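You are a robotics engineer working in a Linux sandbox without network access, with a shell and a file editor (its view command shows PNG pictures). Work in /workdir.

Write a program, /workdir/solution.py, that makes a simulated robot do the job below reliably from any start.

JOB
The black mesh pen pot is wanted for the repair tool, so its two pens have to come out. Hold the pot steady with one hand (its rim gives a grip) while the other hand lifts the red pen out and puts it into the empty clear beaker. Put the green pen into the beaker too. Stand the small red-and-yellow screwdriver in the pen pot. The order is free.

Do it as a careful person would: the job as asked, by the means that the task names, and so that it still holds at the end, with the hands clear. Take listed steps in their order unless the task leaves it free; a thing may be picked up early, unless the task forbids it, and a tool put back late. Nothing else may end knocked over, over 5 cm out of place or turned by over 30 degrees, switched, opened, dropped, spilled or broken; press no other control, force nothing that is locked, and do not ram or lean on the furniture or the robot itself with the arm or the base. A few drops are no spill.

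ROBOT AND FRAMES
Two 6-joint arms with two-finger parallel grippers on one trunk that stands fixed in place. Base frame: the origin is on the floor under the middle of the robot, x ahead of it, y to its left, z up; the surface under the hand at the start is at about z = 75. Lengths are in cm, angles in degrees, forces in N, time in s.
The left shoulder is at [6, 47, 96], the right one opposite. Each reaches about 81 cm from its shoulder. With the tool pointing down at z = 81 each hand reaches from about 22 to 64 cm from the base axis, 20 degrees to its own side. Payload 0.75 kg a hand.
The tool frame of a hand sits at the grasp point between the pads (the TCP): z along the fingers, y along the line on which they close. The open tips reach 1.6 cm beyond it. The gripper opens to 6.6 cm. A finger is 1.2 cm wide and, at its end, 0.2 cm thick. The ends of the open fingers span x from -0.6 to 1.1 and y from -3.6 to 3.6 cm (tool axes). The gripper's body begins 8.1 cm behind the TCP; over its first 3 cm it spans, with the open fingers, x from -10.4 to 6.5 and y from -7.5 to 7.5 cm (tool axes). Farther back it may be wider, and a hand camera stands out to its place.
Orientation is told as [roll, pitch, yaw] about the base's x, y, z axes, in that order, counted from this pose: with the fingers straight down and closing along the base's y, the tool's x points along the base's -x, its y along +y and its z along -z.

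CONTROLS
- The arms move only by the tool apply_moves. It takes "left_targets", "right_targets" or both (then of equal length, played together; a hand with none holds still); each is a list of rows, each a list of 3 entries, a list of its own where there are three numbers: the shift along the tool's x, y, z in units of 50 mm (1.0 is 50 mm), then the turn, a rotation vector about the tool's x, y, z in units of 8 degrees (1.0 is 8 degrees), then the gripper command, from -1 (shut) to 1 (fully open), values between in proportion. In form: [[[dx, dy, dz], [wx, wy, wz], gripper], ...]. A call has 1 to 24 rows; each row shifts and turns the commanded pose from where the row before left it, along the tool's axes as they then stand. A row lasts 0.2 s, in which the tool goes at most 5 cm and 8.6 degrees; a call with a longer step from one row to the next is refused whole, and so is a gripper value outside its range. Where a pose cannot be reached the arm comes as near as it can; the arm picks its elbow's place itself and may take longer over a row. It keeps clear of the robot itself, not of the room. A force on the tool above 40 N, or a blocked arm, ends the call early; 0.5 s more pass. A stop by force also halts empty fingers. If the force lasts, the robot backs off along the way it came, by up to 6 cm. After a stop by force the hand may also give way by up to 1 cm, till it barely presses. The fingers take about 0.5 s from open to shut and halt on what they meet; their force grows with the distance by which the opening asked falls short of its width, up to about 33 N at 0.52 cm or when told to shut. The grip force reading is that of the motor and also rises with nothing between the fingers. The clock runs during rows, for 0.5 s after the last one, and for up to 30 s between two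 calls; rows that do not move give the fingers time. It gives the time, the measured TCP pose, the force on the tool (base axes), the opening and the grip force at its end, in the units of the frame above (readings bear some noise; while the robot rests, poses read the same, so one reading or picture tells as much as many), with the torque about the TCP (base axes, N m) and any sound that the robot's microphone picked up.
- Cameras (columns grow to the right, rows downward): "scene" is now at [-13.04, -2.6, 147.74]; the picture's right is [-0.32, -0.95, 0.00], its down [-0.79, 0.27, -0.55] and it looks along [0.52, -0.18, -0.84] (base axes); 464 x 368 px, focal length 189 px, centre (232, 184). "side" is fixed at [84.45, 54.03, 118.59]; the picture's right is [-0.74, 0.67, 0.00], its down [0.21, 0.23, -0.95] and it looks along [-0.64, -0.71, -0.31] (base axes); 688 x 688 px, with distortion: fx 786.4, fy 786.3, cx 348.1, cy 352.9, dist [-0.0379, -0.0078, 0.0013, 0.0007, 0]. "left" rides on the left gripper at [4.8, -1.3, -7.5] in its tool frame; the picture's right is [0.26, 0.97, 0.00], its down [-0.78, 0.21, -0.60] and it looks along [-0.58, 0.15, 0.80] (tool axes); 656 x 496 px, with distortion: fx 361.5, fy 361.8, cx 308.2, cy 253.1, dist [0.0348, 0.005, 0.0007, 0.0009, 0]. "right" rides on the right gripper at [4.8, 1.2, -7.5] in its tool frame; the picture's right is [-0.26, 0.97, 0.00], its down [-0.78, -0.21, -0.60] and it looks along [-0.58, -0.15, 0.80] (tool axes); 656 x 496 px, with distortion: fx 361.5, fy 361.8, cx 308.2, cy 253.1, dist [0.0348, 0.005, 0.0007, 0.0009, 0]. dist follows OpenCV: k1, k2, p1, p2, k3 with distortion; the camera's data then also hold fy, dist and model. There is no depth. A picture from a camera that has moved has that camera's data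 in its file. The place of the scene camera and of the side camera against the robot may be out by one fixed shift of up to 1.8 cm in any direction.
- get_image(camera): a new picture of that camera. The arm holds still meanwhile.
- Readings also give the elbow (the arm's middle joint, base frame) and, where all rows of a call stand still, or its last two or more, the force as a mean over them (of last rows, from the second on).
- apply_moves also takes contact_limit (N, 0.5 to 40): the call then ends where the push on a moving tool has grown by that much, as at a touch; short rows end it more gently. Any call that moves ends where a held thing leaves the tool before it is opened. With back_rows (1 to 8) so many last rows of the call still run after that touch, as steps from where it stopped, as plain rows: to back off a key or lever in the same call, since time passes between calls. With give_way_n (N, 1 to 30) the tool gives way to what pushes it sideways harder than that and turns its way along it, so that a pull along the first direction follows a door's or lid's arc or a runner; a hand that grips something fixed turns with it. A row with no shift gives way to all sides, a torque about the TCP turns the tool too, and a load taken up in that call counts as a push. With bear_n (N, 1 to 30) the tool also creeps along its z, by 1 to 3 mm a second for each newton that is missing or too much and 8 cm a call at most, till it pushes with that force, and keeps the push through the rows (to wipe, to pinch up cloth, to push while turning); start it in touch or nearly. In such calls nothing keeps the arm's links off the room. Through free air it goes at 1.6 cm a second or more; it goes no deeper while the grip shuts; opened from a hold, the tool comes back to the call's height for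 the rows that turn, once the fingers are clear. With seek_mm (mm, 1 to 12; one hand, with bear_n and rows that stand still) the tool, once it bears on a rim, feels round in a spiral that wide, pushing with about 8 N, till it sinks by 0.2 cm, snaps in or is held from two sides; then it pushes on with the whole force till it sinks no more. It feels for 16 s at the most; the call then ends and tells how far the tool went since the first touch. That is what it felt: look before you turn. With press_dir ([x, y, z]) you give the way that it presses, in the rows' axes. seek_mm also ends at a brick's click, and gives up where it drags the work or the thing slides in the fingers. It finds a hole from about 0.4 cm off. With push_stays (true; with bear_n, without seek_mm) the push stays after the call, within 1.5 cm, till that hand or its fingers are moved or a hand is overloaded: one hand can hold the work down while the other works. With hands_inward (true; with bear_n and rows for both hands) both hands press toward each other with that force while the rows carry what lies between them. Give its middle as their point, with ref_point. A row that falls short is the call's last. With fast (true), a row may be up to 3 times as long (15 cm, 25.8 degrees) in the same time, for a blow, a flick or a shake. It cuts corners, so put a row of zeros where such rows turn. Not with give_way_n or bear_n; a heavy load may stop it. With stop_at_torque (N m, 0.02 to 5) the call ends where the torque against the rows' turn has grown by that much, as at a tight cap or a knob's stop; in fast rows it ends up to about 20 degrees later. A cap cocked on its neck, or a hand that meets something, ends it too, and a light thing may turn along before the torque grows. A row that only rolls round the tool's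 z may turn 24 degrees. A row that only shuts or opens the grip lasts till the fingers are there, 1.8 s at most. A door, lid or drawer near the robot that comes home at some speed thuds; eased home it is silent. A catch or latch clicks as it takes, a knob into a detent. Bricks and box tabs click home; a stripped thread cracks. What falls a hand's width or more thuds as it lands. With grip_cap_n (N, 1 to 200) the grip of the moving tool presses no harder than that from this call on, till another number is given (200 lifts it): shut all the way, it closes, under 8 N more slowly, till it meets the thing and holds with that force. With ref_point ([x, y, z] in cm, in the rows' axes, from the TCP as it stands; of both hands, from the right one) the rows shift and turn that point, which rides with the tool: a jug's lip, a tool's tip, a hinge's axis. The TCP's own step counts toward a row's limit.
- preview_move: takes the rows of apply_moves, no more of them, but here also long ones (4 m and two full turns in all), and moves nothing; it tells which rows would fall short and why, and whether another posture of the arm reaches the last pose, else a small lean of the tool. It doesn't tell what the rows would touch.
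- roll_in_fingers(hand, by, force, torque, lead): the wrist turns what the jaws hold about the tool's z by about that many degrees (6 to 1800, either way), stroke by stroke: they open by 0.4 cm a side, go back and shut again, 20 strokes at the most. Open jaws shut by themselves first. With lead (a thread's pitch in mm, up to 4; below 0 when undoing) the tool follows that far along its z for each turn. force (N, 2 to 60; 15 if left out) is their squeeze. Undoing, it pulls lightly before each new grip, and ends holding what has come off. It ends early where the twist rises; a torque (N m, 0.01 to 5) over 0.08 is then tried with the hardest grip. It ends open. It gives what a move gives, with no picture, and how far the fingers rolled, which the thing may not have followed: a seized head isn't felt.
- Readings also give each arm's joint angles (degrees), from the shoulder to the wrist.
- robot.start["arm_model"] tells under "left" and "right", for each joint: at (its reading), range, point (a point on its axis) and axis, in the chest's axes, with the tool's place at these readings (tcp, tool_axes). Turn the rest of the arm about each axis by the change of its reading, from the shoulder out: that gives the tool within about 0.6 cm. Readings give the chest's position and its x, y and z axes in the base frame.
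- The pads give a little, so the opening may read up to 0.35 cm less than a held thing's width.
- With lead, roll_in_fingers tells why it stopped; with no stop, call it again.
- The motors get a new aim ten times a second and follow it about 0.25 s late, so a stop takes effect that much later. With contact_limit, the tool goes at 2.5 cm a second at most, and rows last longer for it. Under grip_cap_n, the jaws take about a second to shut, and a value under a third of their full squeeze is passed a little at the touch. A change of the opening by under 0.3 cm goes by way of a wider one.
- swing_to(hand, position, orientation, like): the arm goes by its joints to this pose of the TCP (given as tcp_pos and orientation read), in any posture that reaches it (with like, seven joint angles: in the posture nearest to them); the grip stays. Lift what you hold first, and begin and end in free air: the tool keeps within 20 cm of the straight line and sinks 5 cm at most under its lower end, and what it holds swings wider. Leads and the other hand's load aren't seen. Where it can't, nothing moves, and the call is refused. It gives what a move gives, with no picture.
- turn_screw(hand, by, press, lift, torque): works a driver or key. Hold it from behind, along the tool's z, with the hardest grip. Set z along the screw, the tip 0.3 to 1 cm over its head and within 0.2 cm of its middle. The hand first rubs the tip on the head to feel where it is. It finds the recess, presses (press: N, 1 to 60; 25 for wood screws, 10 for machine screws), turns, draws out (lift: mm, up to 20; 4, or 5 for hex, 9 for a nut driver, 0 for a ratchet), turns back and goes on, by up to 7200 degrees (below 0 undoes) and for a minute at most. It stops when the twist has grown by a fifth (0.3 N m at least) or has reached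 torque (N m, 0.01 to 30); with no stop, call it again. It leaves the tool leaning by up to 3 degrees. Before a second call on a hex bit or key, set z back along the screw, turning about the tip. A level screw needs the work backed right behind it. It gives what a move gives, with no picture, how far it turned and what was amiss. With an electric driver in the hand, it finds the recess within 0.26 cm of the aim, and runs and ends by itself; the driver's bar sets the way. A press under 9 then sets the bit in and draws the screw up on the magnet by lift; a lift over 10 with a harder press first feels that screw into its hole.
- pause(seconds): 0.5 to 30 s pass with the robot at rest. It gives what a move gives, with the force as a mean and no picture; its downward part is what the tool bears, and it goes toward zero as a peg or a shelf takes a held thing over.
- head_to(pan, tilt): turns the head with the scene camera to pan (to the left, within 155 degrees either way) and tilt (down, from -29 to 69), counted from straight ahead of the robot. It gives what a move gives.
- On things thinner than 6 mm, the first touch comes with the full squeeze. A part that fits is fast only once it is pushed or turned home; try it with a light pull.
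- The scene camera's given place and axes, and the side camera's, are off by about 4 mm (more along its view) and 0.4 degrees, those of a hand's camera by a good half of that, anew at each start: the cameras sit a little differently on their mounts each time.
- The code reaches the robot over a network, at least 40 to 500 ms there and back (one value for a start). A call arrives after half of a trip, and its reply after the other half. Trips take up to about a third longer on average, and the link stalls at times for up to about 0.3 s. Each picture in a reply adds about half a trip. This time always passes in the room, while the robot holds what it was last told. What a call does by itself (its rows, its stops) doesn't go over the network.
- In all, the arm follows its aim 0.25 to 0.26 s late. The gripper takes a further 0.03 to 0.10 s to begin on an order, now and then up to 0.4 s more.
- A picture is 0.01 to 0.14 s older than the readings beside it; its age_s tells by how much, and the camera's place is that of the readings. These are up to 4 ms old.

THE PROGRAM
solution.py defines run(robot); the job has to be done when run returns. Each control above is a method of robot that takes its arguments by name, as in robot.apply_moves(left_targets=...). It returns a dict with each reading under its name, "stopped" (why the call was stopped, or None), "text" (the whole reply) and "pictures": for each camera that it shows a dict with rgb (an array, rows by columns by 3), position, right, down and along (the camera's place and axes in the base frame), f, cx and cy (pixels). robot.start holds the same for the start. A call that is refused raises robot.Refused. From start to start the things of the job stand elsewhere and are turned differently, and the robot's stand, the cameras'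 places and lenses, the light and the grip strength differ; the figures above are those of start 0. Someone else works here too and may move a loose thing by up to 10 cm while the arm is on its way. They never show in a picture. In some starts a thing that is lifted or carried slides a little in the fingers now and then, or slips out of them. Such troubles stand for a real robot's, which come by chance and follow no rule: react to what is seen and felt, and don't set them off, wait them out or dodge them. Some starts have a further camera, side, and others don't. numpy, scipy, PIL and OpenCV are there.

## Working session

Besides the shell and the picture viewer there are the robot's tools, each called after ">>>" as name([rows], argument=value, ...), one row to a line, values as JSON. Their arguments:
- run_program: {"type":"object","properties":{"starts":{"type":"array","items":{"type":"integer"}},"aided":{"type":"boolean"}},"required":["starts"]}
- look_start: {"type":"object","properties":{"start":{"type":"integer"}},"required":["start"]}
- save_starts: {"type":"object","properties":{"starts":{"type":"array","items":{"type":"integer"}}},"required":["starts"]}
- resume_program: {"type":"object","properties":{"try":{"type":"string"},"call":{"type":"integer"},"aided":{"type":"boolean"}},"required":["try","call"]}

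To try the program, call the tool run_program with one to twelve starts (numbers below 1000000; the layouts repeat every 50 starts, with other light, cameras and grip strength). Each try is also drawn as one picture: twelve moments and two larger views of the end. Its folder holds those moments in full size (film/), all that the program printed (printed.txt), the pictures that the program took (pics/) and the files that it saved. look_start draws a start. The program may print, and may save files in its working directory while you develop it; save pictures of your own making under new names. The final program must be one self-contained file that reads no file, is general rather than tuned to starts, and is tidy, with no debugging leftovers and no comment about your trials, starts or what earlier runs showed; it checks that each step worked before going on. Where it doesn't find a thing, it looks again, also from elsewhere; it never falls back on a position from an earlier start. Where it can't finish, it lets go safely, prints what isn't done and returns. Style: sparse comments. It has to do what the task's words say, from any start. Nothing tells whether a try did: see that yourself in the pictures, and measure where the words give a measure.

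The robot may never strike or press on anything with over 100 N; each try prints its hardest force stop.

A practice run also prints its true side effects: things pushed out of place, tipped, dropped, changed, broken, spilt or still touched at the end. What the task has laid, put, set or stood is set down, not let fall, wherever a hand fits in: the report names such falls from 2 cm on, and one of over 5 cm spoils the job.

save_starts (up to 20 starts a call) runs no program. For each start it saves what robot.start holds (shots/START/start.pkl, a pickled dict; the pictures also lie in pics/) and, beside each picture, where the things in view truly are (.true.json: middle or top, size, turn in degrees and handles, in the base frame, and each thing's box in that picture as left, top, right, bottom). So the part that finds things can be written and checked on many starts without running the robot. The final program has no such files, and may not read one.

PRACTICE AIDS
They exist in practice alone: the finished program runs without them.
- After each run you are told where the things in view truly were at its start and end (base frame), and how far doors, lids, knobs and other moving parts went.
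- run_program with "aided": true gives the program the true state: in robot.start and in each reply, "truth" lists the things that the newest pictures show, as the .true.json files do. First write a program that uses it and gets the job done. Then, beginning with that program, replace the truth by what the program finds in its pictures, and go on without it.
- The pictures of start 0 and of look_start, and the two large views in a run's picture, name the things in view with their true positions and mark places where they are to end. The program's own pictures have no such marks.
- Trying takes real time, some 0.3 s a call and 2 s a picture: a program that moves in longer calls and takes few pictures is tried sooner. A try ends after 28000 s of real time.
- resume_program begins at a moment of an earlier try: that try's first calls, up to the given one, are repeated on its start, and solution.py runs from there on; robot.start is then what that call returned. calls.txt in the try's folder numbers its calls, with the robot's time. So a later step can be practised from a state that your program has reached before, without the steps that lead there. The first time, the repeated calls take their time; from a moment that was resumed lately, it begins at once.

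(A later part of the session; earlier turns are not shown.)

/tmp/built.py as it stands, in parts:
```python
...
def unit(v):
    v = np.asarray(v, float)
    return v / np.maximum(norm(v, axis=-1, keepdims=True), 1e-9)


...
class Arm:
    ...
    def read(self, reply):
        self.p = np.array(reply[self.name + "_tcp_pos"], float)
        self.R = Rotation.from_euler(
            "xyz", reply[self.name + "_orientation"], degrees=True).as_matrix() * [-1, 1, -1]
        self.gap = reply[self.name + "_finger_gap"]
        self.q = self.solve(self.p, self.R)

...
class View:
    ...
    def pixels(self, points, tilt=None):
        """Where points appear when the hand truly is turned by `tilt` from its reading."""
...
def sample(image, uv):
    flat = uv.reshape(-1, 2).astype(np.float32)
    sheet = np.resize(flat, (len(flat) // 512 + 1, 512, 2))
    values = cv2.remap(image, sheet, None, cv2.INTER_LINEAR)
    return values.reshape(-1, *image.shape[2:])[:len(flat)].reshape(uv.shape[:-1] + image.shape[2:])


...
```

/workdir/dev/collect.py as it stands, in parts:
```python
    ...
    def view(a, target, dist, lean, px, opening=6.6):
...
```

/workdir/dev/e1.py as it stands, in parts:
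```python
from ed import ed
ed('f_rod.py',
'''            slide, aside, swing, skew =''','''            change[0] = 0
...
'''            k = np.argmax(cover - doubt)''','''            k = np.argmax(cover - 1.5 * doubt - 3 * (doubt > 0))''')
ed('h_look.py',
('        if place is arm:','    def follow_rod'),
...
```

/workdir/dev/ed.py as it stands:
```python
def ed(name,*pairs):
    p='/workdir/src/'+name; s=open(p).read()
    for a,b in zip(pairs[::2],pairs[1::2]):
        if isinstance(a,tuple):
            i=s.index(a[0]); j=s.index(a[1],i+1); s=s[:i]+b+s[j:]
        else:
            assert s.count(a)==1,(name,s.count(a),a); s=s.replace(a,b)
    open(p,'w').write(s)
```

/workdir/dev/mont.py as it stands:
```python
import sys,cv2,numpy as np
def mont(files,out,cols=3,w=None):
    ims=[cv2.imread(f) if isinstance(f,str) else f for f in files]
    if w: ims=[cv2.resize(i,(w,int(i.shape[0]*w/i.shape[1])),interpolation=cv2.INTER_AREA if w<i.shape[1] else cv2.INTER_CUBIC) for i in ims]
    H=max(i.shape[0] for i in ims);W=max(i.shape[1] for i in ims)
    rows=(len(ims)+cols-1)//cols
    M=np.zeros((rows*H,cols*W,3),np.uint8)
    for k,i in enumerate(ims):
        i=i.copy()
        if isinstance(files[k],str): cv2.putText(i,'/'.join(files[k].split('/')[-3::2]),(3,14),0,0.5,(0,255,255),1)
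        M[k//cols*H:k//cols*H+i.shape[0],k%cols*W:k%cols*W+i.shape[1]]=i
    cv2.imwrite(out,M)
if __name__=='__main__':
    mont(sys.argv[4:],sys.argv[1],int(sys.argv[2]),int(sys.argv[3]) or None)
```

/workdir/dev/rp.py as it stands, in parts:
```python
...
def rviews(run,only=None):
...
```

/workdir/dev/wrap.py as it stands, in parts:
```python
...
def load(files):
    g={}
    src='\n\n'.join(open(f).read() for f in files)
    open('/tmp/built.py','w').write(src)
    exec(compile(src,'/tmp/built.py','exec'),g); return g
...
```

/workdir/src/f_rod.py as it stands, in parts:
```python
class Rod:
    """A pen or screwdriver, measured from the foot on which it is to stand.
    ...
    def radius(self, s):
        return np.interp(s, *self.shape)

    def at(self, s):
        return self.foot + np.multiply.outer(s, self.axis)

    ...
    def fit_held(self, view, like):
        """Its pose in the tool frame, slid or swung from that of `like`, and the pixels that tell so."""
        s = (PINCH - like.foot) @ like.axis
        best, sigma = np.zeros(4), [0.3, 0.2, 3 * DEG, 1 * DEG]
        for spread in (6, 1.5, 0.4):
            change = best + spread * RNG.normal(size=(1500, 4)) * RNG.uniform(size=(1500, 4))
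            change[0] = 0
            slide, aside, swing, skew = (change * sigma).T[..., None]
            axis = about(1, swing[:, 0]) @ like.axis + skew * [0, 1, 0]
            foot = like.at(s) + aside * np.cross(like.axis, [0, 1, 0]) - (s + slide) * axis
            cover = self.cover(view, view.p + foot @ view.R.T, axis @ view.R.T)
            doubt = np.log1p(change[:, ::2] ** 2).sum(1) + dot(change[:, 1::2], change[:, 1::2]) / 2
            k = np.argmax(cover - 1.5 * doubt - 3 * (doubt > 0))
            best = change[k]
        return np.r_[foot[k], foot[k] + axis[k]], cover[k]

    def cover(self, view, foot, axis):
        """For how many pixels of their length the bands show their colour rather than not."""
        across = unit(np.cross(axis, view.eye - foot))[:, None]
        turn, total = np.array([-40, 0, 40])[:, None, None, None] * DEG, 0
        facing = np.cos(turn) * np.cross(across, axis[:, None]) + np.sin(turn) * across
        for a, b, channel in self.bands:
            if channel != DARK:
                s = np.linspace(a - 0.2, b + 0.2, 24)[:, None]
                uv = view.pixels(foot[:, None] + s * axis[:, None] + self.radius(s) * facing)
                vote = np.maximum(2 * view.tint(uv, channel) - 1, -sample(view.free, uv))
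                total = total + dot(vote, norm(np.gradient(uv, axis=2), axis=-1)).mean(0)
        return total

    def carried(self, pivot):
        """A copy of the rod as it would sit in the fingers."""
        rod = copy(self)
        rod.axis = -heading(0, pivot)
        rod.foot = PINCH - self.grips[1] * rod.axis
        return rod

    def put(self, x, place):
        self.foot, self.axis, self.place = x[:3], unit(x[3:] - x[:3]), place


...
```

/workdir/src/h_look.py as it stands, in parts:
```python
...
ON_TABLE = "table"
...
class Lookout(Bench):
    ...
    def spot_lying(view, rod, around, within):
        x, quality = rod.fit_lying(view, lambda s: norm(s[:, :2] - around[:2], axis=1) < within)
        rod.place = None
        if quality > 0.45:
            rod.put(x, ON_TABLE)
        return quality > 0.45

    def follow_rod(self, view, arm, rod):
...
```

```bash
cd /workdir/dev; cp ../src/f_rod.py /tmp/f_rod_old.py; python - <<'E'
from ed import ed
ed('f_rod.py',('    def cover(self','    def carried('),'''    def cover(self, view, foot, axis):
        """For how many pixels of their length the bands stand out from both sides rather than not."""
        across = unit(np.cross(axis, view.eye - foot))[:, None]
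        offsets, total = np.array([-0.6, 0, 0.6, -1.8, 1.8])[:, None, None, None] * across, 0
        offsets[:3] += 0.85 * np.cross(across, axis[:, None])
        for a, b, channel in self.bands:
            if channel != DARK:
                s = np.linspace(a - 0.2, b + 0.2, 24)[:, None]
                uv = view.pixels(foot[:, None] + s * axis[:, None] + self.radius(s) * offsets)
                tint = sample(view.maps[channel] - view.levels[channel], uv) / TINT[channel]
                tint = np.clip(tint[:3] - tint[3:].max(0, initial=0), 0, 1)
                vote = np.maximum(2 * tint - 1, -sample(view.free, uv[:3]))
                total = total + dot(vote, norm(np.gradient(uv[:3], axis=2), axis=-1)).mean(0)
        return total

''')
ed('h_look.py','''        if quality > 0.45:
            rod.put(x, ON_TABLE)
        return quality > 0.45
''','''        if quality > 0.53:
            rod.put(x, ON_TABLE)
        return rod.place is ON_TABLE
''')
E
grep -n "def cover" -A20 ../src/f_rod.py | tail -8
cat > th2.py <<'E'
from rp import *
old=dict(g); exec(open('/tmp/f_rod_old.py').read(),old)
def d(x): a=unit(x[3:]-x[:3]); return (PINCH-x[:3])@a,np.arctan2(-a[0],-a[2])/DEG
rows=[]
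for run in sorted(sum([glob.glob('/workdir/runs/%s_start*'%a) for a in sys.argv[2:]],[])):
    cur=None; lastn=-99
    for v in rviews(run,lambda r:r['arms'][r['arm']]['load']):
        l=v.arm.load
        if cur is None or cur.name!=l.name or v.n-lastn>12: cur=l
        lastn=v.n; x,q=cur.fit_held(v,cur); c=Rod.cover; Rod.cover=old['Rod'].cover; xo,qo=cur.fit_held(v,cur); Rod.cover=c
        rows.append((run[14:],v.n,cur.name[0],*d(cur.at([0,1]).ravel()),*d(xo),qo,*d(x),q))
pickle.dump(rows,open('/tmp/rows%s.pkl'%sys.argv[1],'wb'))
E
cat > th3.py <<'E'
import pickle,numpy as np
R=pickle.load(open('/tmp/rowsa.pkl','rb'))+pickle.load(open('/tmp/rowsb.pkl','rb'))
for k in 'rgs':
    for sg in (1,-1):
        a=np.array([r[3:] for r in R if r[2]==k and r[4]*sg>0]); print(k,sg,len(a),'old',np.percentile(a[:,4],[0,10,50,90]).round(),'new',np.percentile(a[:,7],[0,10,50,90]).round())
for r in R:
    s,p,so,po,qo,sn,pn,qn=r[3:]
    big=lambda s2,p2,q:q>12 and (abs(s2-s)>.7 or abs(p2-p)>7)
    if big(so,po,qo) or big(sn,pn,qn): print(*r[:3],'plan %.1f %.0f | old %.1f %.0f q%.0f | new %.1f %.0f q%.0f'%r[3:])
E
export OMP_NUM_THREADS=1; python th2.py a 022 023 021 & python th2.py b 024 025; wait; python th3.py
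```

```text
170-        return total
171-
172-    def carried(self, pivot):
173-        """A copy of the rod as it would sit in the fingers."""
174-        rod = copy(self)
175-        rod.axis = -heading(0, pivot)
176-        rod.foot = PINCH - self.grips[1] * rod.axis
177-        return rod
r 1 66 old [ -0.  73.  96. 111.] new [  0.  51.  85. 103.]
r -1 52 old [ 0.  1. 33. 95.] new [-1.  0. 22. 86.]
g 1 76 old [ 12.  75. 104. 119.] new [  0.  74. 101. 117.]
g -1 53 old [  0.   0.  45. 114.] new [  0.   0.  42. 110.]
s 1 55 old [ 20. 258. 271. 278.] new [  0. 253. 265. 274.]
s -1 49 old [ -0. 107. 127. 139.] new [ -0. 106. 119. 131.]
021_start13 174 g plan 12.4 27 | old 12.5 19 q102 | new 12.4 23 q100
021_start13 176 g plan 12.4 27 | old 12.4 18 q103 | new 12.2 20 q100
021_start22 236 s plan 9.6 68 | old 12.7 70 q20 | new 4.7 60 q0
021_start23 245 s plan 9.7 -67 | old 9.4 -67 q106 | new 9.6 -76 q108
021_start7 48 g plan 12.1 10 | old 11.5 24 q92 | new 11.2 27 q90
021_start7 49 g plan 12.1 10 | old 11.8 19 q92 | new 11.9 17 q89
021_start7 83 r plan 12.1 15 | old 11.3 24 q106 | new 11.4 26 q99
021_start7 87 r plan 12.1 15 | old 11.4 26 q82 | new 12.4 13 q68
021_start7 129 s plan 9.5 66 | old 9.6 72 q269 | new 9.7 81 q269
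023_start0 59 r plan 11.8 8 | old 12.0 10 q70 | new 12.9 2 q35
023_start0 61 r plan 11.8 8 | old 11.9 12 q74 | new 13.0 -3 q29
023_start0 144 s plan 9.6 67 | old 9.8 67 q270 | new 9.7 83 q267
023_start35 48 g plan 12.1 21 | old 12.7 11 q86 | new 13.0 10 q84
023_start35 49 g plan 12.1 21 | old 12.8 10 q85 | new 12.6 10 q85
023_start35 54 g plan 12.1 21 | old 12.4 11 q84 | new 12.3 11 q82
023_start35 56 g plan 12.1 21 | old 12.5 10 q83 | new 12.5 11 q84
023_start35 58 g plan 12.1 21 | old 12.5 10 q81 | new 12.5 10 q80
023_start35 104 r plan 12.2 14 | old 12.3 18 q90 | new 13.4 13 q53
023_start35 107 r plan 12.2 14 | old 12.3 14 q94 | new 13.0 14 q83
023_start35 109 r plan 12.2 14 | old 12.3 14 q94 | new 13.0 14 q85
023_start39 53 r plan 12.1 21 | old 11.5 32 q100 | new 12.0 27 q86
024_start17 63 g plan 11.9 19 | old 12.4 19 q105 | new 12.8 21 q105
024_start17 64 g plan 11.9 19 | old 12.7 20 q105 | new 12.2 22 q103
024_start17 67 g plan 11.9 19 | old 12.8 20 q103 | new 12.6 19 q105
024_start17 69 g plan 11.9 19 | old 12.5 17 q96 | new 13.0 18 q96
024_start17 71 g plan 11.9 19 | old 12.7 19 q99 | new 12.6 21 q97
024_start17 111 r plan 12.2 14 | old 12.9 14 q93 | new 13.0 14 q89
024_start17 113 r plan 12.2 14 | old 12.8 14 q93 | new 13.6 14 q78
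024_start17 115 r plan 12.2 14 | old 13.0 14 q93 | new 13.1 14 q77
024_start25 56 g plan 12.2 26 | old 11.2 37 q120 | new 11.6 31 q117
024_start25 188 s plan 9.6 66 | old 9.6 70 q275 | new 9.7 82 q274
024_start32 53 g plan 12.1 26 | old 11.4 28 q119 | new 11.8 27 q117
024_start37 149 s plan 9.4 65 | old 9.1 63 q276 | new 9.2 54 q260
025_start14 50 r plan 12.1 24 | old 11.5 35 q98 | new 12.1 26 q81
025_start15 49 r plan 12.1 23 | old 11.5 31 q101 | new 12.1 22 q53
025_start15 80 g plan 12.1 16 | old 12.1 4 q58 | new 12.2 4 q57
025_start15 82 g plan 12.1 16 | old 12.2 4 q66 | new 12.1 4 q66
025_start15 85 g plan 12.1 16 | old 12.2 4 q65 | new 12.1 4 q64
025_start73 63 g plan 12.2 -73 | old 12.4 -72 q45 | new 12.9 -71 q50
025_start73 65 g plan 12.2 -73 | old 12.4 -72 q45 | new 13.0 -71 q49
025_start78 124 g plan 12.1 14 | old 13.0 16 q95 | new 13.0 16 q93
025_start78 133 g plan 12.1 14 | old 12.6 15 q90 | new 12.9 15 q90
025_start8 50 r plan 12.1 18 | old 11.4 27 q113 | new 11.7 21 q102
025_start8 51 r plan 12.1 18 | old 11.4 28 q115 | new 12.0 19 q100
025_start84 116 r plan 12.3 -49 | old 13.7 -85 q35 | new 12.3 -49 q-1
025_start84 122 r plan 12.3 -49 | old 12.4 -90 q24 | new 12.3 -49 q-0
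025_start9 61 r plan 12.1 15 | old 12.6 8 q54 | new 13.3 4 q26
```

```bash
cd /workdir/dev; python - <<'E'
from ed import ed
ed('f_rod.py','''                tint = np.clip(tint[:3] - tint[3:].max(0, initial=0), 0, 1)
''','''                beside = tint[3:].max(0, initial=0)
                tint = np.clip((tint[:3] - beside) / np.maximum(1 - beside, 0.4), 0, 1)
''','''            k = np.argmax(cover - 1.5 * doubt - 3 * (doubt > 0))
''','''            k = np.argmax(cover - (1.5 + 0.01 * cover.max()) * (doubt + 2 * (doubt > 0)))
''')
E
export OMP_NUM_THREADS=1; python th2.py a 022 023 021 & python th2.py b 024 025; wait; python th3.py | grep -v " g plan"
```

```text
r 1 66 old [ -0.  68.  95. 111.] new [  0.  64.  91. 107.]
r -1 52 old [ 0.  1. 32. 94.] new [ 0.  0. 31. 92.]
g 1 76 old [ 12.  75. 104. 119.] new [  0.  74. 104. 116.]
g -1 53 old [  0.   0.  42. 114.] new [  0.   0.  46. 110.]
s 1 55 old [ 19. 255. 267. 276.] new [  0. 255. 266. 275.]
s -1 49 old [ -0. 105. 122. 135.] new [ -0. 101. 118. 131.]
021_start22 236 s plan 9.6 68 | old 11.9 69 q19 | new 4.7 60 q0
021_start7 83 r plan 12.1 15 | old 11.3 24 q106 | new 11.4 24 q101
021_start7 85 r plan 12.1 15 | old 11.6 22 q93 | new 11.4 26 q89
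021_start7 87 r plan 12.1 15 | old 11.4 26 q82 | new 12.3 13 q72
023_start0 144 s plan 9.6 67 | old 9.8 68 q269 | new 9.7 82 q267
024_start17 111 r plan 12.2 14 | old 12.8 14 q93 | new 12.9 14 q91
024_start17 115 r plan 12.2 14 | old 13.0 14 q93 | new 12.8 14 q89
024_start25 188 s plan 9.6 66 | old 9.6 69 q275 | new 9.6 77 q274
024_start37 149 s plan 9.4 65 | old 9.1 63 q275 | new 9.1 57 q270
025_start14 50 r plan 12.1 24 | old 11.5 35 q98 | new 12.3 24 q103
025_start8 51 r plan 12.1 18 | old 11.4 28 q115 | new 12.1 18 q104
```

```bash
cd /workdir/dev; python - <<'E'
from ed import ed
ed('f_rod.py','''            change[0] = 0
''','''            change *= RNG.uniform(size=(1500, 4)) > 0.3
''')
E
export OMP_NUM_THREADS=1; python th2.py a 022 023 021 & python th2.py b 024 025; wait; python th3.py | tail -n +7 | cut -c1-90
```

```text
021_start13 174 g plan 12.4 27 | old 12.3 21 q101 | new 12.3 20 q102
021_start13 176 g plan 12.4 27 | old 12.4 18 q104 | new 12.1 20 q102
021_start22 236 s plan 9.6 68 | old 12.7 69 q20 | new 4.6 68 q0
021_start7 48 g plan 12.1 10 | old 11.8 14 q90 | new 11.5 22 q88
021_start7 49 g plan 12.1 10 | old 11.3 24 q91 | new 11.1 30 q90
021_start7 85 r plan 12.1 15 | old 11.9 15 q99 | new 11.1 31 q91
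023_start0 57 r plan 11.8 8 | old 11.8 3 q32 | new 13.8 -2 q42
023_start0 59 r plan 11.8 8 | old 11.7 9 q42 | new 13.0 3 q53
023_start1 61 g plan 11.8 19 | old 16.6 20 q12 | new 18.1 17 q16
023_start33 54 r plan 12.2 -58 | old 11.3 -68 q20 | new 12.2 -59 q19
023_start35 48 g plan 12.1 21 | old 12.5 11 q86 | new 12.3 10 q79
023_start35 49 g plan 12.1 21 | old 12.5 10 q82 | new 12.6 11 q85
023_start35 54 g plan 12.1 21 | old 12.2 10 q85 | new 12.6 10 q81
023_start35 56 g plan 12.1 21 | old 12.3 10 q82 | new 12.5 11 q83
023_start35 58 g plan 12.1 21 | old 12.4 10 q80 | new 12.7 11 q80
023_start35 104 r plan 12.2 14 | old 12.3 17 q89 | new 12.9 15 q86
023_start36 156 s plan 9.6 67 | old 9.6 71 q264 | new 9.7 78 q263
024_start17 63 g plan 11.9 19 | old 12.7 20 q105 | new 12.7 20 q105
024_start17 67 g plan 11.9 19 | old 12.7 19 q103 | new 12.7 19 q105
024_start17 69 g plan 11.9 19 | old 12.2 19 q89 | new 12.9 18 q98
024_start17 71 g plan 11.9 19 | old 12.6 19 q99 | new 12.7 19 q99
024_start17 113 r plan 12.2 14 | old 12.9 14 q93 | new 13.1 14 q90
024_start17 115 r plan 12.2 14 | old 13.0 14 q93 | new 12.9 14 q89
024_start32 54 g plan 12.1 26 | old 11.4 28 q119 | new 11.5 27 q117
024_start37 149 s plan 9.4 65 | old 9.0 66 q271 | new 9.1 54 q272
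025_start15 47 r plan 12.1 23 | old 12.0 24 q96 | new 11.5 36 q92
025_start15 80 g plan 12.1 16 | old 12.1 4 q58 | new 12.2 3 q57
025_start15 82 g plan 12.1 16 | old 12.1 4 q66 | new 12.1 4 q66
025_start15 85 g plan 12.1 16 | old 12.1 4 q65 | new 12.1 4 q64
025_start78 128 g plan 12.1 14 | old 13.0 16 q88 | new 12.6 15 q86
025_start84 116 r plan 12.3 -49 | old 12.4 -86 q33 | new 12.3 -49 q6
025_start84 122 r plan 12.3 -49 | old 12.5 -100 q25 | new 12.3 -49 q5
```

```bash
cd /workdir/dev; grep -n "def ax\|^ax=\|def true" -A3 data.py | head -20; python - <<'E'
import pickle
st,log=pickle.load(open('/workdir/runs/025_start15/log.pkl','rb'))
print([t for t in log[46][2]['truth'] if t['name']=='pen'])
E
```

```text
21:def true(T,n): 
22-    return [t for t in T if t['name']==n and 'centre' in t]
23:def ax(t):
24-    y,e=np.radians([t['yaw'],t['tilt']]); return np.array([np.cos(y)*np.cos(e),np.sin(y)*np.cos(e),np.sin(e)])
[{'name': 'pen', 'centre': [40.7, 6.6, 93.5], 'size': [14.2, 1.2, 1.0], 'yaw': -71.0, 'tilt': 81, 'foot_top_z': [86.5, 100.5]}, {'name': 'pen', 'centre': [25.3, 0.9, 81.3], 'size': [14.2, 1.2, 1.0], 'yaw': -122.0, 'tilt': 56, 'foot_top_z': [75.2, 87.5]}]
```

```bash
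cd /workdir; wc -l src/*.py; ls dev | head -50; ls runs | tail -12
```

```text
   96 src/a_base.py
  187 src/b_arm.py
  173 src/d_view.py
   77 src/e_vessel.py
  217 src/f_rod.py
  286 src/g_plan.py
  166 src/h_look.py
  289 src/i_job.py
 1491 total
__pycache__
all.sh
collect.py
data.py
dims.py
e1.py
ed.py
fing.py
fric.py
geo.py
k0.py
lib0.py
m1.png
m2.png
m3.png
map.pkl
mapb.py
mont.py
moved.py
ovl.py
pnp.py
prof.py
prof2.py
rp.py
rtouch.py
sol_dev.py
sol_pic.py
sumr.py
t1.py
t2.py
t3.py
tcal.py
tcol.py
th2.py
th3.py
thard.py
theld.py
thold.py
tplan.py
trod.py
truth.py
tsd.py
tshape.py
tstand.py
wrap.py
x_touch.py
024_start34
024_start37
024_start72
024_start88
025_start122
025_start14
025_start15
025_start73
025_start78
025_start8
025_start84
025_start9
```

```bash
cd /workdir; cat src/f_rod.py
```

```text
class Rod:
    """A pen or screwdriver, measured from the foot on which it is to stand.

    shape: (distance, radius); bands: (from, to, map that stands out there);
    borders: (distance, side on which the map is higher, map); metal, grips: (from, to).
    """

    def __init__(self, name, shape, bands, borders, metal, grips):
        self.name, self.shape, self.metal, self.grips = name, np.array(shape).T, metal, grips
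        self.length, self.girth = shape[-1][0], self.shape[1].max()
        self.bands, self.free_gap = bands, 2 * self.girth + 0.9
        marks = [(s, turn, 0, channel) for a, b, channel in bands for turn in (-90, 90)
                 for s in np.linspace(a, b, int((b - a) / 0.4) + 1)]
        marks += [(s, turn, side, channel) for s, side, channel in borders
                  for turn in (-24, -8, 8, 24)]
        self.marks = np.array(marks).T
        self.foot = self.axis = self.place = None

    def radius(self, s):
        return np.interp(s, *self.shape)

    def at(self, s):
        return self.foot + np.multiply.outer(s, self.axis)

    def spheres(self, count=12):
        s = np.linspace(0.3, self.length - 0.3, count)
        return np.c_[self.at(s), self.radius(s)]

    def outline(self, view, x, tilt):
        """Edge pixels for the foot at x[:3] and the axis through x[3:]."""
        s, turn, side, channel = self.marks[..., None]
        axis = unit(x[..., None, 3:] - x[..., None, :3])
        centre = x[..., None, :3] + s * axis
        across = unit(np.cross(axis, view.true_eye(tilt) - centre))
        radial = np.cos(turn * DEG) * np.cross(across, axis) + np.sin(turn * DEG) * across
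        inward = np.where(side, side * axis, -radial)
        uv, normal = drawn(view, centre + self.radius(s) * radial, inward, tilt)
        return uv, normal, channel[:, 0].astype(int)

    def band(self, view, x, tilt, index=0):
        """For points along a band: whether they are in sight, and whether its colour is there."""
        a, b, channel = self.bands[index]
        axis = unit(x[..., None, 3:] - x[..., None, :3])
        uv = view.pixels(x[..., None, :3] + np.linspace(a, b, 12)[:, None] * axis, tilt)
        return sample(view.free, uv), view.tint(uv, channel)

    def colour(self, view, x, tilt):
        free, tinted = self.band(view, x, tilt)
        share = dot(free, tinted) / np.maximum(free.sum(-1), 3)
        for index in range(1, len(self.bands)):
            free, tinted = self.band(view, x, tilt, index)
            share *= 1 - 0.7 * np.mean(free * (1 - tinted), axis=-1)
        return share

    def glint(self, view, x, tilt):
        """The share of the metal part that shows streaks along the rod."""
        points = x[:3] + np.linspace(*self.metal, 10)[:, None] * unit(x[3:] - x[:3])
        uv, width = view.pixels(points, tilt), 0.2 * view.scale(points[0])
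        along = unit(uv[-1] - uv[0])
        across = along[::-1] * [1, -1]
        slope = sample(view.slopes(0.5)[DARK], uv + np.linspace(-width, width, 9)[:, None, None] * across)
        streak = np.mean(abs(slope @ across) - abs(slope @ along), axis=0)
        return np.mean(np.clip(streak / 0.08, 0, 1) * sample(view.free, uv))

    def contrast(self, view, guesses, tilt):
        """A rough score of each guess's edges."""
        scale = view.scale(np.median(guesses[:, 3:], axis=0))
        uv, normal, channel = self.outline(view, guesses, tilt)
        slopes, score = view.slopes(max(0.2 * scale, 1.5), WIRE * scale), 0
        for c in set(channel):
            pick = channel == c
            rise = dot(sample(slopes[c], uv[:, pick]), normal[:, pick])
            score = score + dot(np.tanh(rise / 0.12), sample(view.free, uv[:, pick]))
        return score

    def plausible(self, view, x, others):
        """Low for poses that are seen end on or that pass through other rods."""
        axis = unit(x[..., 3:] - x[..., :3])
        sine = norm(np.cross(axis, unit(view.eye - x[..., :3])), axis=-1)
        line = x[..., None, :3] + np.linspace(0.5, 0.85 * self.length, 24)[:, None] * axis[..., None, :]
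        weight = np.clip(sine / 0.4, 0.4, 1)
        for other in others:
            apart = distances(line, other.spheres(30)[:26, :3]).min((-1, -2))
            weight = weight * np.clip(apart / 0.75, 0.4, 1)
        return weight

    def fit(self, view, guesses, belief, tilt, others=()):
        """The best fit and its quality; belief(guess) gives a prior's mean and covariance."""
        def outline(x):
            return self.outline(view, x, tilt)

        guesses = guesses[np.argsort(-self.colour(view, guesses, tilt))[:1500]]
        score = self.contrast(view, guesses, tilt) * self.plausible(view, guesses, others)
        scale = view.scale(np.median(guesses[:, 3:], axis=0))
        grain, fits = np.clip(scale / 18, 0.7, 1.6), []
        slopes = view.slopes(grain, WIRE * scale)
        for _ in range(10):
            guess = guesses[np.argmax(score)]
            score = score - 0.15 * score.max() * np.exp(-norm(guesses - guess, axis=1) / 2)
            prior, cov = belief(guess)
            x, _, matched, visible = fit_outline(outline, slopes, view.free, guess, prior, cov,
                                                 grain * np.array([5, 3.5, 2.5, 2.5]), 2.0)
            matched -= 0.5 * (x - prior) @ np.linalg.solve(cov, x - prior)
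            matched *= self.colour(view, x, tilt) * self.plausible(view, x, others)
            fits.append((matched * (1 + self.glint(view, x, tilt)), matched / max(visible, 20), x))
        _, quality, x = max(fits, key=lambda fit: fit[0])
        return x, quality

    def fit_standing(self, view, vessel, tilt, others=()):
        """The rod stands on the vessel's floor and leans on its rim."""
        n, level = 8000, min(vessel.height, self.length - 1.2)
        give = 0.12 if self.length > vessel.height + 3 else 0.8

        def belief(guess):
            along = np.r_[0, 0, 0, unit(np.cross(UP, guess[3:] - vessel.foot))]
            return guess, np.diag([0.6, 0.6, 0.2, give, give, 0.02]) ** 2 + np.outer(along, along)

        foot = disc(n, vessel.bore - self.radius(0) + 0.1) + (FLOOR + 0.1) * UP
        head = heading(azimuths(n)) * (vessel.bore - 1.15 * self.girth) + level * UP
        return self.fit(view, np.hstack([foot, head]) + np.tile(vessel.foot, 2), belief, tilt, others)

    def fit_lying(self, view, allowed):
        """Guesses start from pixels of the rod's colour whose spots on the table are allowed."""
        a, b, channel = self.bands[0]
        tint = view.maps[channel]
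        rows, columns = np.nonzero((tint - cv2.blur(tint, (61, 61)) > 0.5 * TINT[channel]) * view.free)
        spots = view.spots(np.c_[columns, rows], TABLE + self.radius(self.grips[0]))
        spots = spots[allowed(spots)]
        if not len(spots):
            return None, 0
        cells = np.unique(np.round(spots / 0.3), axis=0) * 0.3
        n = min(40 * len(cells) + 2000, 30000)
        middle = cells[RNG.integers(len(cells), size=n)] + RNG.uniform(-0.15, 0.15, (n, 3))
        middle[:, 2] = spots[0, 2]
        axis = heading(azimuths(n))
        foot = middle - (a + b) / 2 * axis
        loose = np.kron(np.ones((2, 2)), np.diag([1, 1, 0.25])) + np.diag([0.5, 0.5, 0.2] * 2)
        return self.fit(view, np.hstack([foot, foot + self.length * axis]),
                        lambda guess: (guess, loose), np.zeros(3))

    def fit_held(self, view, like):
        """Its pose in the tool frame, slid or swung from that of `like`, and the pixels that tell so."""
        s = (PINCH - like.foot) @ like.axis
        best, sigma = np.zeros(4), [0.3, 0.2, 3 * DEG, 1 * DEG]
        for spread in (6, 1.5, 0.4):
            change = best + spread * RNG.normal(size=(1500, 4)) * RNG.uniform(size=(1500, 4))
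            change *= RNG.uniform(size=(1500, 4)) > 0.3
            slide, aside, swing, skew = (change * sigma).T[..., None]
            axis = about(1, swing[:, 0]) @ like.axis + skew * [0, 1, 0]
            foot = like.at(s) + aside * np.cross(like.axis, [0, 1, 0]) - (s + slide) * axis
            cover = self.cover(view, view.p + foot @ view.R.T, axis @ view.R.T)
            doubt = np.log1p(change[:, ::2] ** 2).sum(1) + dot(change[:, 1::2], change[:, 1::2]) / 2
            k = np.argmax(cover - (1.5 + 0.01 * cover.max()) * (doubt + 2 * (doubt > 0)))
            best = change[k]
        return np.r_[foot[k], foot[k] + axis[k]], cover[k]

    def cover(self, view, foot, axis):
        """For how many pixels of their length the bands stand out from both sides rather than not."""
        across = unit(np.cross(axis, view.eye - foot))[:, None]
        offsets, total = np.array([-0.6, 0, 0.6, -1.8, 1.8])[:, None, None, None] * across, 0
        offsets[:3] += 0.85 * np.cross(across, axis[:, None])
        for a, b, channel in self.bands:
            if channel != DARK:
                s = np.linspace(a - 0.2, b + 0.2, 24)[:, None]
                uv = view.pixels(foot[:, None] + s * axis[:, None] + self.radius(s) * offsets)
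                tint = sample(view.maps[channel] - view.levels[channel], uv) / TINT[channel]
                beside = tint[3:].max(0, initial=0)
                tint = np.clip((tint[:3] - beside) / np.maximum(1 - beside, 0.4), 0, 1)
                vote = np.maximum(2 * tint - 1, -sample(view.free, uv[:3]))
                total = total + dot(vote, norm(np.gradient(uv[:3], axis=2), axis=-1)).mean(0)
        return total

    def carried(self, pivot):
        """A copy of the rod as it would sit in the fingers."""
        rod = copy(self)
        rod.axis = -heading(0, pivot)
        rod.foot = PINCH - self.grips[1] * rod.axis
        return rod

    def put(self, x, place):
        self.foot, self.axis, self.place = x[:3], unit(x[3:] - x[:3]), place


def track(view, rods, tilt, spread):
    """Shift standing rods as one onto their edges; returns the share of those that were seen."""
    def outline(shift):
        parts = [rod.outline(view, x + shift, tilt) for rod, x in zip(rods, ends)]
        return [np.concatenate(part) for part in zip(*parts)]

    ends = [rod.at([0, 11]).ravel() for rod in rods]
    along = np.r_[0, 0, 0, unit(np.cross(UP, ends[0][3:] - rods[0].place.foot))]
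    cov = spread ** 2 * (np.diag([1, 1, 0.5, 0.4, 0.4, 0.1]) ** 2 + np.outer(along, along))
    shifts = RNG.multivariate_normal(np.zeros(6), cov, 800)
    score = sum(rod.contrast(view, x + shifts, tilt) for rod, x in zip(rods, ends))
    start = shifts[np.argmax(score - 0.3 * dot(shifts @ np.linalg.inv(cov), shifts))]
    slopes = view.slopes(1.5, WIRE * view.scale(ends[0][3:]))
    shift, _, matched, visible = fit_outline(outline, slopes, view.free, start, np.zeros(6), cov,
                                             (5, 4, 4), 2.0)
    for rod, x in zip(rods, ends):
        rod.put(x + shift, rod.place)
    return matched / max(visible, 12)


def pen(name, channel):
    return Rod(name, [(0, 0.42), (4, 0.5), (8.7, 0.48), (12.1, 0.42), (12.2, 0.33), (14.2, 0.08)],
               [(0.5, 8.4, channel), (9, 11.9, DARK)], [(0.1, 1, channel), (8.7, -1, channel)],
               (12.4, 13.8), (9.2, 12.2))


def screwdriver():
    shape = [(0, 0.12), (3.75, 0.14), (3.8, 0.33), (4.5, 0.42), (4.6, 0.53), (5.8, 0.65),
             (7.6, 0.65), (8.15, 0.5), (8.8, 0.62), (9.4, 0.66), (10, 0.62), (10.65, 0.52),
             (11.05, 0.68), (11.35, 0.87), (11.65, 0.6)]
    return Rod("screwdriver", shape,
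               [(7.2, 10.45, RED), (4.1, 6.95, YELLOW), (11.35, 11.35, YELLOW)],
               [(3.8, 1, RED), (4.55, -1, RED), (7.07, 1, RED), (10.65, -1, RED)],
               (0.5, 3.5), (9.3, 9.6))
```

```bash
cd /workdir; cat src/a_base.py src/b_arm.py
```

```text
"""Move two pens from the mesh pot to the beaker, then stand the screwdriver in the pot.

Lengths are in cm and angles in radians. The arms' readings are only roughly true, so every
grasp and every placing is aimed by fitting a model of the thing to the hand camera's picture.
"""
from copy import copy

import cv2
import numpy as np
from numpy.linalg import norm
from scipy.linalg import block_diag
from scipy.spatial.transform import Rotation

DEG = np.pi / 180
UP = np.array([0.0, 0.0, 1.0])
TABLE = 75.0
STAND_FRONT, STAND_TOP = 17.0, 83.5
CLUTTER_FRONT, CLUTTER_TOP = 38.0, 78.7
FULL_GAP = 6.6
RNG = np.random.default_rng(0)


class Trouble(Exception):
    """A step did not work out."""


class NoRoom(Trouble):
    """No free pose or way was found."""


def unit(v):
    v = np.asarray(v, float)
    return v / np.maximum(norm(v, axis=-1, keepdims=True), 1e-9)


def dot(a, b):
    return np.sum(a * b, axis=-1)


def turned(R, v):
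    return np.einsum("...ij,...j->...i", R, v)


def inverse(R):
    return np.swapaxes(R, -1, -2)


def rotation(vector):
    vector = np.asarray(vector, float)
    return Rotation.from_rotvec(vector.reshape(-1, 3)).as_matrix().reshape(vector.shape + (3,))


def rotvec(R):
    return Rotation.from_matrix(R).as_rotvec()


def about(axis, angle):
    return rotation(np.multiply.outer(angle, np.eye(3)[axis]))


def frame(z, x):
    z = unit(z)
    y = unit(np.cross(z, x))
    return np.stack(np.broadcast_arrays(np.cross(y, z), y, z), -1)


def heading(azimuth, lean=np.pi / 2):
    """The unit vector that leans from the vertical toward an azimuth."""
    parts = np.cos(azimuth) * np.sin(lean), np.sin(azimuth) * np.sin(lean), np.cos(lean)
    return np.stack(np.broadcast_arrays(*parts), -1)


def angle_between(a, b):
    return np.arccos(np.clip(dot(unit(a), unit(b)), -1, 1))


def outside(a, b):
    """Signed distance from the corner region a < 0, b < 0."""
    return np.hypot(np.maximum(a, 0), np.maximum(b, 0)) + np.minimum(np.maximum(a, b), 0)


def shortfall(value, wanted):
    return np.maximum(wanted - value, 0)


def distances(a, b):
    square = dot(a, a)[..., :, None] + dot(b, b)[..., None, :] - 2 * a @ inverse(b)
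    return np.sqrt(np.maximum(square, 0))


def azimuths(n):
    return RNG.uniform(0, 2 * np.pi, n)


def disc(n, radius):
    return heading(azimuths(n)) * radius * np.sqrt(RNG.uniform(size=(n, 1)))
# ---------------------------------------------------------------- arms

# Spheres (x, y, z, radius) in the tool frame: camera housing, hand camera, wrist and rail.
HAND_BODY = np.array(
    [[x, y, z, 1.9] for x, z in ((-9.2, -11.2), (-7.2, -12.2)) for y in (-1, 1)]
    + [[-4.7, 0, -12.8, 1.7], [5.3, -1.3, -8.1, 1.1], [5.3, 1.3, -8.1, 1.1]]
    + [[-0.4, 0, -12, 3.2], [0, 0, -16, 3.2], [0, 0, -20, 3.6]]
    + [[0, y, -9.2, 2.0] for y in np.linspace(-6.1, 6.1, 6)]
    + [[x, y, -10.2, 1.3] for x in (-2, 2) for y in (-3, 3)])
FINGER = np.array([
    [0.3, 0.2, 1.1, 0.65], [0.2, 0.4, 0.1, 0.85], [0.1, 0.8, -1.2, 1.15], [-0.9, 1.3, -2.8, 1.1],
    [0.8, 1.3, -2.8, 1.1], [-1.4, 1.7, -4.8, 1.5], [1.4, 1.7, -4.8, 1.5], [0, 1.7, -6.8, 2.1]])
FOREARM, HOUSING, FINGERS_AND_LOAD = slice(0, 7), slice(11, 15), slice(11 + len(HAND_BODY), None)
TIP, PINCH = np.array([0.3, 0.0, 1.67]), np.array([0.3, 0.0, 1.22])
# How far friction lets each joint trail its command, and what each cm of outreach adds.
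PLAY = np.array([0.03, 0.3, 0.3, 0.2, 0.2, 0.1]) * DEG
PLAY_PER_CM = np.array([0, 0.016, 0, 0, 0, 0]) * DEG
EFFORT = np.array([1, 1, 1, 0.6, 0.5, 0.35])


def finger_frame(p, R, gap, points):
    """How far points lie beyond the fingers' edges, their pads and their tips."""
    x, y, z = np.moveaxis((points - p[..., None, :]) @ R - TIP, -1, 0)
    return 0.96 * np.maximum(x - 0.5 + 0.21 * z, -x - 0.5 + 0.35 * z), abs(y) - gap / 2, z


def finger_room(p, R, gap, spheres):
    """Clearance between the two wedge-shaped fingers and some spheres."""
    x, y, z = finger_frame(p, R, gap, spheres[:, :3])
    through = np.maximum(-0.097 * z - y, 0.93 * (y - 0.27 + 0.4 * z))
    return (outside(outside(x, through), z) - spheres[:, 3]).min(-1)


def bite(p, R, gap, points):
    """How deep the best placed of some points lies in the space that the fingers close on."""
    x, y, z = finger_frame(p, R, gap, points)
    return -outside(outside(x, y - 0.13), z).min(-1)


class Arm:
    """Kinematics, shape and motion of one arm."""

    def __init__(self, robot, name):
        self.robot, self.name = robot, name
        model = robot.start["arm_model"][name]
        points = np.array(model["point"])
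        self.shoulder = points[1] + robot.start["chest position"]
        sign = np.sign(model["axis"][0][2])
        self.signs = np.array([sign, 1, 1, sign, 1, sign])
        self.limits = np.delete(model["range"], 2, 0) * DEG
        self.limits[4, 0] = 10 * DEG
        self.upper, self.fore = norm(points[3] - points[1]), norm(points[5] - points[3])
        self.length = norm(model["tcp"] - points[5])
        self.crook = np.arctan2(*np.array([[1, 0, 0], [0, 0, 1]]) @ about(
            2, -sign * model["at"][0] * DEG) @ (points[3] - points[1])) - model["at"][1] * DEG
        self.read(robot.start)
        self.command = self.p, self.R
        self.slack = np.zeros(6)
        self.tilt = np.zeros(3)
        self.opening = FULL_GAP
        self.other = self.load = self.way_out = None

    def read(self, reply):
        self.p = np.array(reply[self.name + "_tcp_pos"], float)
        self.R = Rotation.from_euler(
            "xyz", reply[self.name + "_orientation"], degrees=True).as_matrix() * [-1, 1, -1]
        self.gap = reply[self.name + "_finger_gap"]
        self.q = self.solve(self.p, self.R)

    def forward(self, q):
        """TCP, tool axes, elbow and wrist at joint angles q."""
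        q = np.moveaxis(q, -1, 0)
        elbow = self.shoulder + self.upper * heading(q[0], q[1] + self.crook)
        wrist = elbow + self.fore * heading(q[0], q[1] + q[2])
        R = about(2, q[0]) @ about(1, q[1] + q[2]) @ about(2, q[3])
        R = R @ about(1, q[4]) @ about(2, q[5])
        return wrist + self.length * R[..., 2], R, elbow, wrist

    def solve(self, p, R):
        w = p - self.length * R[..., 2] - self.shoulder
        cosine = (dot(w, w) - self.upper ** 2 - self.fore ** 2) / (2 * self.upper * self.fore)
        bend = np.arccos(np.clip(cosine, -1, 1))
        waist = np.arctan2(w[..., 1], w[..., 0])
        lift = np.arctan2(norm(w[..., :2], axis=-1), w[..., 2]) - np.arctan2(
            self.fore * np.sin(bend), self.upper + self.fore * np.cos(bend))
        M = inverse(about(2, waist) @ about(1, lift + bend)) @ R
        return np.stack([waist, lift - self.crook, bend + self.crook,
                         np.arctan2(M[..., 1, 2], M[..., 0, 2]),
                         np.arccos(np.clip(M[..., 2, 2], -1, 1)),
                         np.arctan2(M[..., 2, 1], -M[..., 2, 0])], -1)

    def leeway(self, q):
        """How far the posture is from a joint's end, a straight wrist or full stretch."""
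        ends = np.minimum(q - self.limits[:, 0], self.limits[:, 1] - q).min(-1) - 6 * DEG
        return np.minimum(ends, (q[..., 2] - self.crook - 18 * DEG) / 2)

    def spheres(self, q, gap=None):
        """Centres and radii: links, body of the hand, fingers, load."""
        p, R, elbow, wrist = self.forward(q)
        finger = FINGER + [0, (self.gap if gap is None else gap) / 2, 0, 0]
        load = [self.load.spheres()] if self.load else []
        local = np.vstack([HAND_BODY, finger, finger * [1, -1, 1, 1]] + load)
        hand = p[..., None, :] + local[:, :3] @ inverse(R)
        t = np.linspace(0.15, 1, 7)[:, None]
        fore = wrist[..., None, :] * (1 - t) + elbow[..., None, :] * t
        upper = elbow[..., None, :] * (1 - t[::2]) + self.shoulder * t[::2]
        return np.concatenate([fore, upper, hand], -2), np.r_[[3.8] * 7, [5] * 4, local[:, 3]]

    def send(self, poses, opening=None, rest=2, **options):
        """Lead the commanded pose through the poses."""
        self.opening = self.opening if opening is None else opening
        grip = float(np.clip(2 * self.opening / FULL_GAP - 1, -1, 1))
        rows, (p0, R0) = [], self.command
        for p, R in poses + [poses[-1] if poses else self.command] * rest:
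            shift, turn = (p - p0) / 5, rotvec(R0.T @ R) / (8 * DEG)
            count = int(max(norm(shift), norm(turn)) / 0.95) + 1
            for axes in R0 @ rotation(np.outer(np.arange(count) / count, turn * 8 * DEG)):
                rows.append([(shift @ axes / count).tolist(), (turn / count).tolist(), grip])
            p0, R0 = p, R
        for first in range(0, len(rows), 24):
            targets = {self.name + "_targets": rows[first:first + 24]}
            reply = self.robot.apply_moves(**targets, **options)
            self.read(reply)
            if reply["stopped"] or "out of reach" in reply["text"]:
                for arm in (self, self.other):
                    arm.read(reply)
                    arm.command, arm.slack = (arm.p, arm.R), np.zeros(6)
                raise Trouble(f"the {self.name} arm stopped: {reply['stopped'] or 'out of reach'}")
        self.command = p0, R0

    def lead(self, postures, opening=None):
        """Go through postures, aiming past each by the joints' play."""
        bias = self.solve(*self.command) - self.q - self.slack
        aims, last = [], self.q
        for q in postures:
            moving = abs(q - last) > np.where((q - last) * self.slack > 0, 1e-6, 0.08 * DEG)
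            play = PLAY + PLAY_PER_CM * norm((self.forward(q)[3] - self.shoulder)[:2])
            self.slack = np.where(moving, np.sign(q - last) * play, self.slack)
            last = np.where(moving, q, last)
            aims.append(last + bias + self.slack)
        self.send(list(zip(*self.forward(np.array(aims))[:2])), opening)

    def follow(self, corners, opening=None):
        """Go straight in joint space from one posture to the next."""
        postures, q = [], self.q
        for goal in corners:
            p, R = self.forward(np.linspace(q, goal, 21))[:2]
            shift = norm(np.diff(p, axis=0), axis=1).max() / (2.0 if self.load else 3.0)
            turn = max(norm(rotvec(inverse(R[:-1]) @ R[1:]), axis=1).max(), max(abs(goal - q)) / 20)
            # Near full stretch, the joints' friction reads as a large force.
            stretched = min(q[2], goal[2]) - self.crook < 32 * DEG
            count = int(20 * max(shift, turn / (5.5 * DEG)) * (1 + stretched)) + 1
            postures += list(np.linspace(q, goal, count + 1)[1:])
            q = goal
        self.lead(postures, opening)

    def glide(self, p, R, step=1.0, opening=None):
        """Go along a straight line."""
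        turn = rotvec(R @ self.R.T)
        count = int(max(norm(p - self.p) / step, norm(turn) / (4 * DEG))) + 1
        t = np.arange(1, count + 1)[:, None] / count
        self.lead(self.solve(self.p + t * (p - self.p), rotation(t * turn) @ self.R), opening)

    def settle(self, p, R):
        for _ in range(3):
            if norm(p - self.p) > 0.19:
                self.glide(p, R)

    def creep(self, p, R):
        """Go on in short stages, and no farther than one in which the hand is held up."""
        way = p - self.p
        for point in np.linspace(self.p, p, int(norm(way) / 0.85) + 2)[1:]:
            self.glide(point, R, step=0.35)
            if (point - self.p) @ unit(way) > (0.65 if self.load else 0.45):
                break

    def raised(self, q, height):
        """The posture in which the shoulder alone has raised the hand."""
        return q - np.eye(6)[1] * height / norm((self.forward(q)[0] - self.shoulder)[:2])

    def heave(self, height, step=0.15):
        """Raise or lower the hand slowly by one joint, so that no other's play comes in."""
        count = int(abs(height) / step) + 1
        self.lead(np.linspace(self.q, self.raised(self.q, height), count + 1)[1:])

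    def grip(self, opening, force=200):
        self.send([], opening, rest=6, grip_cap_n=force)
```

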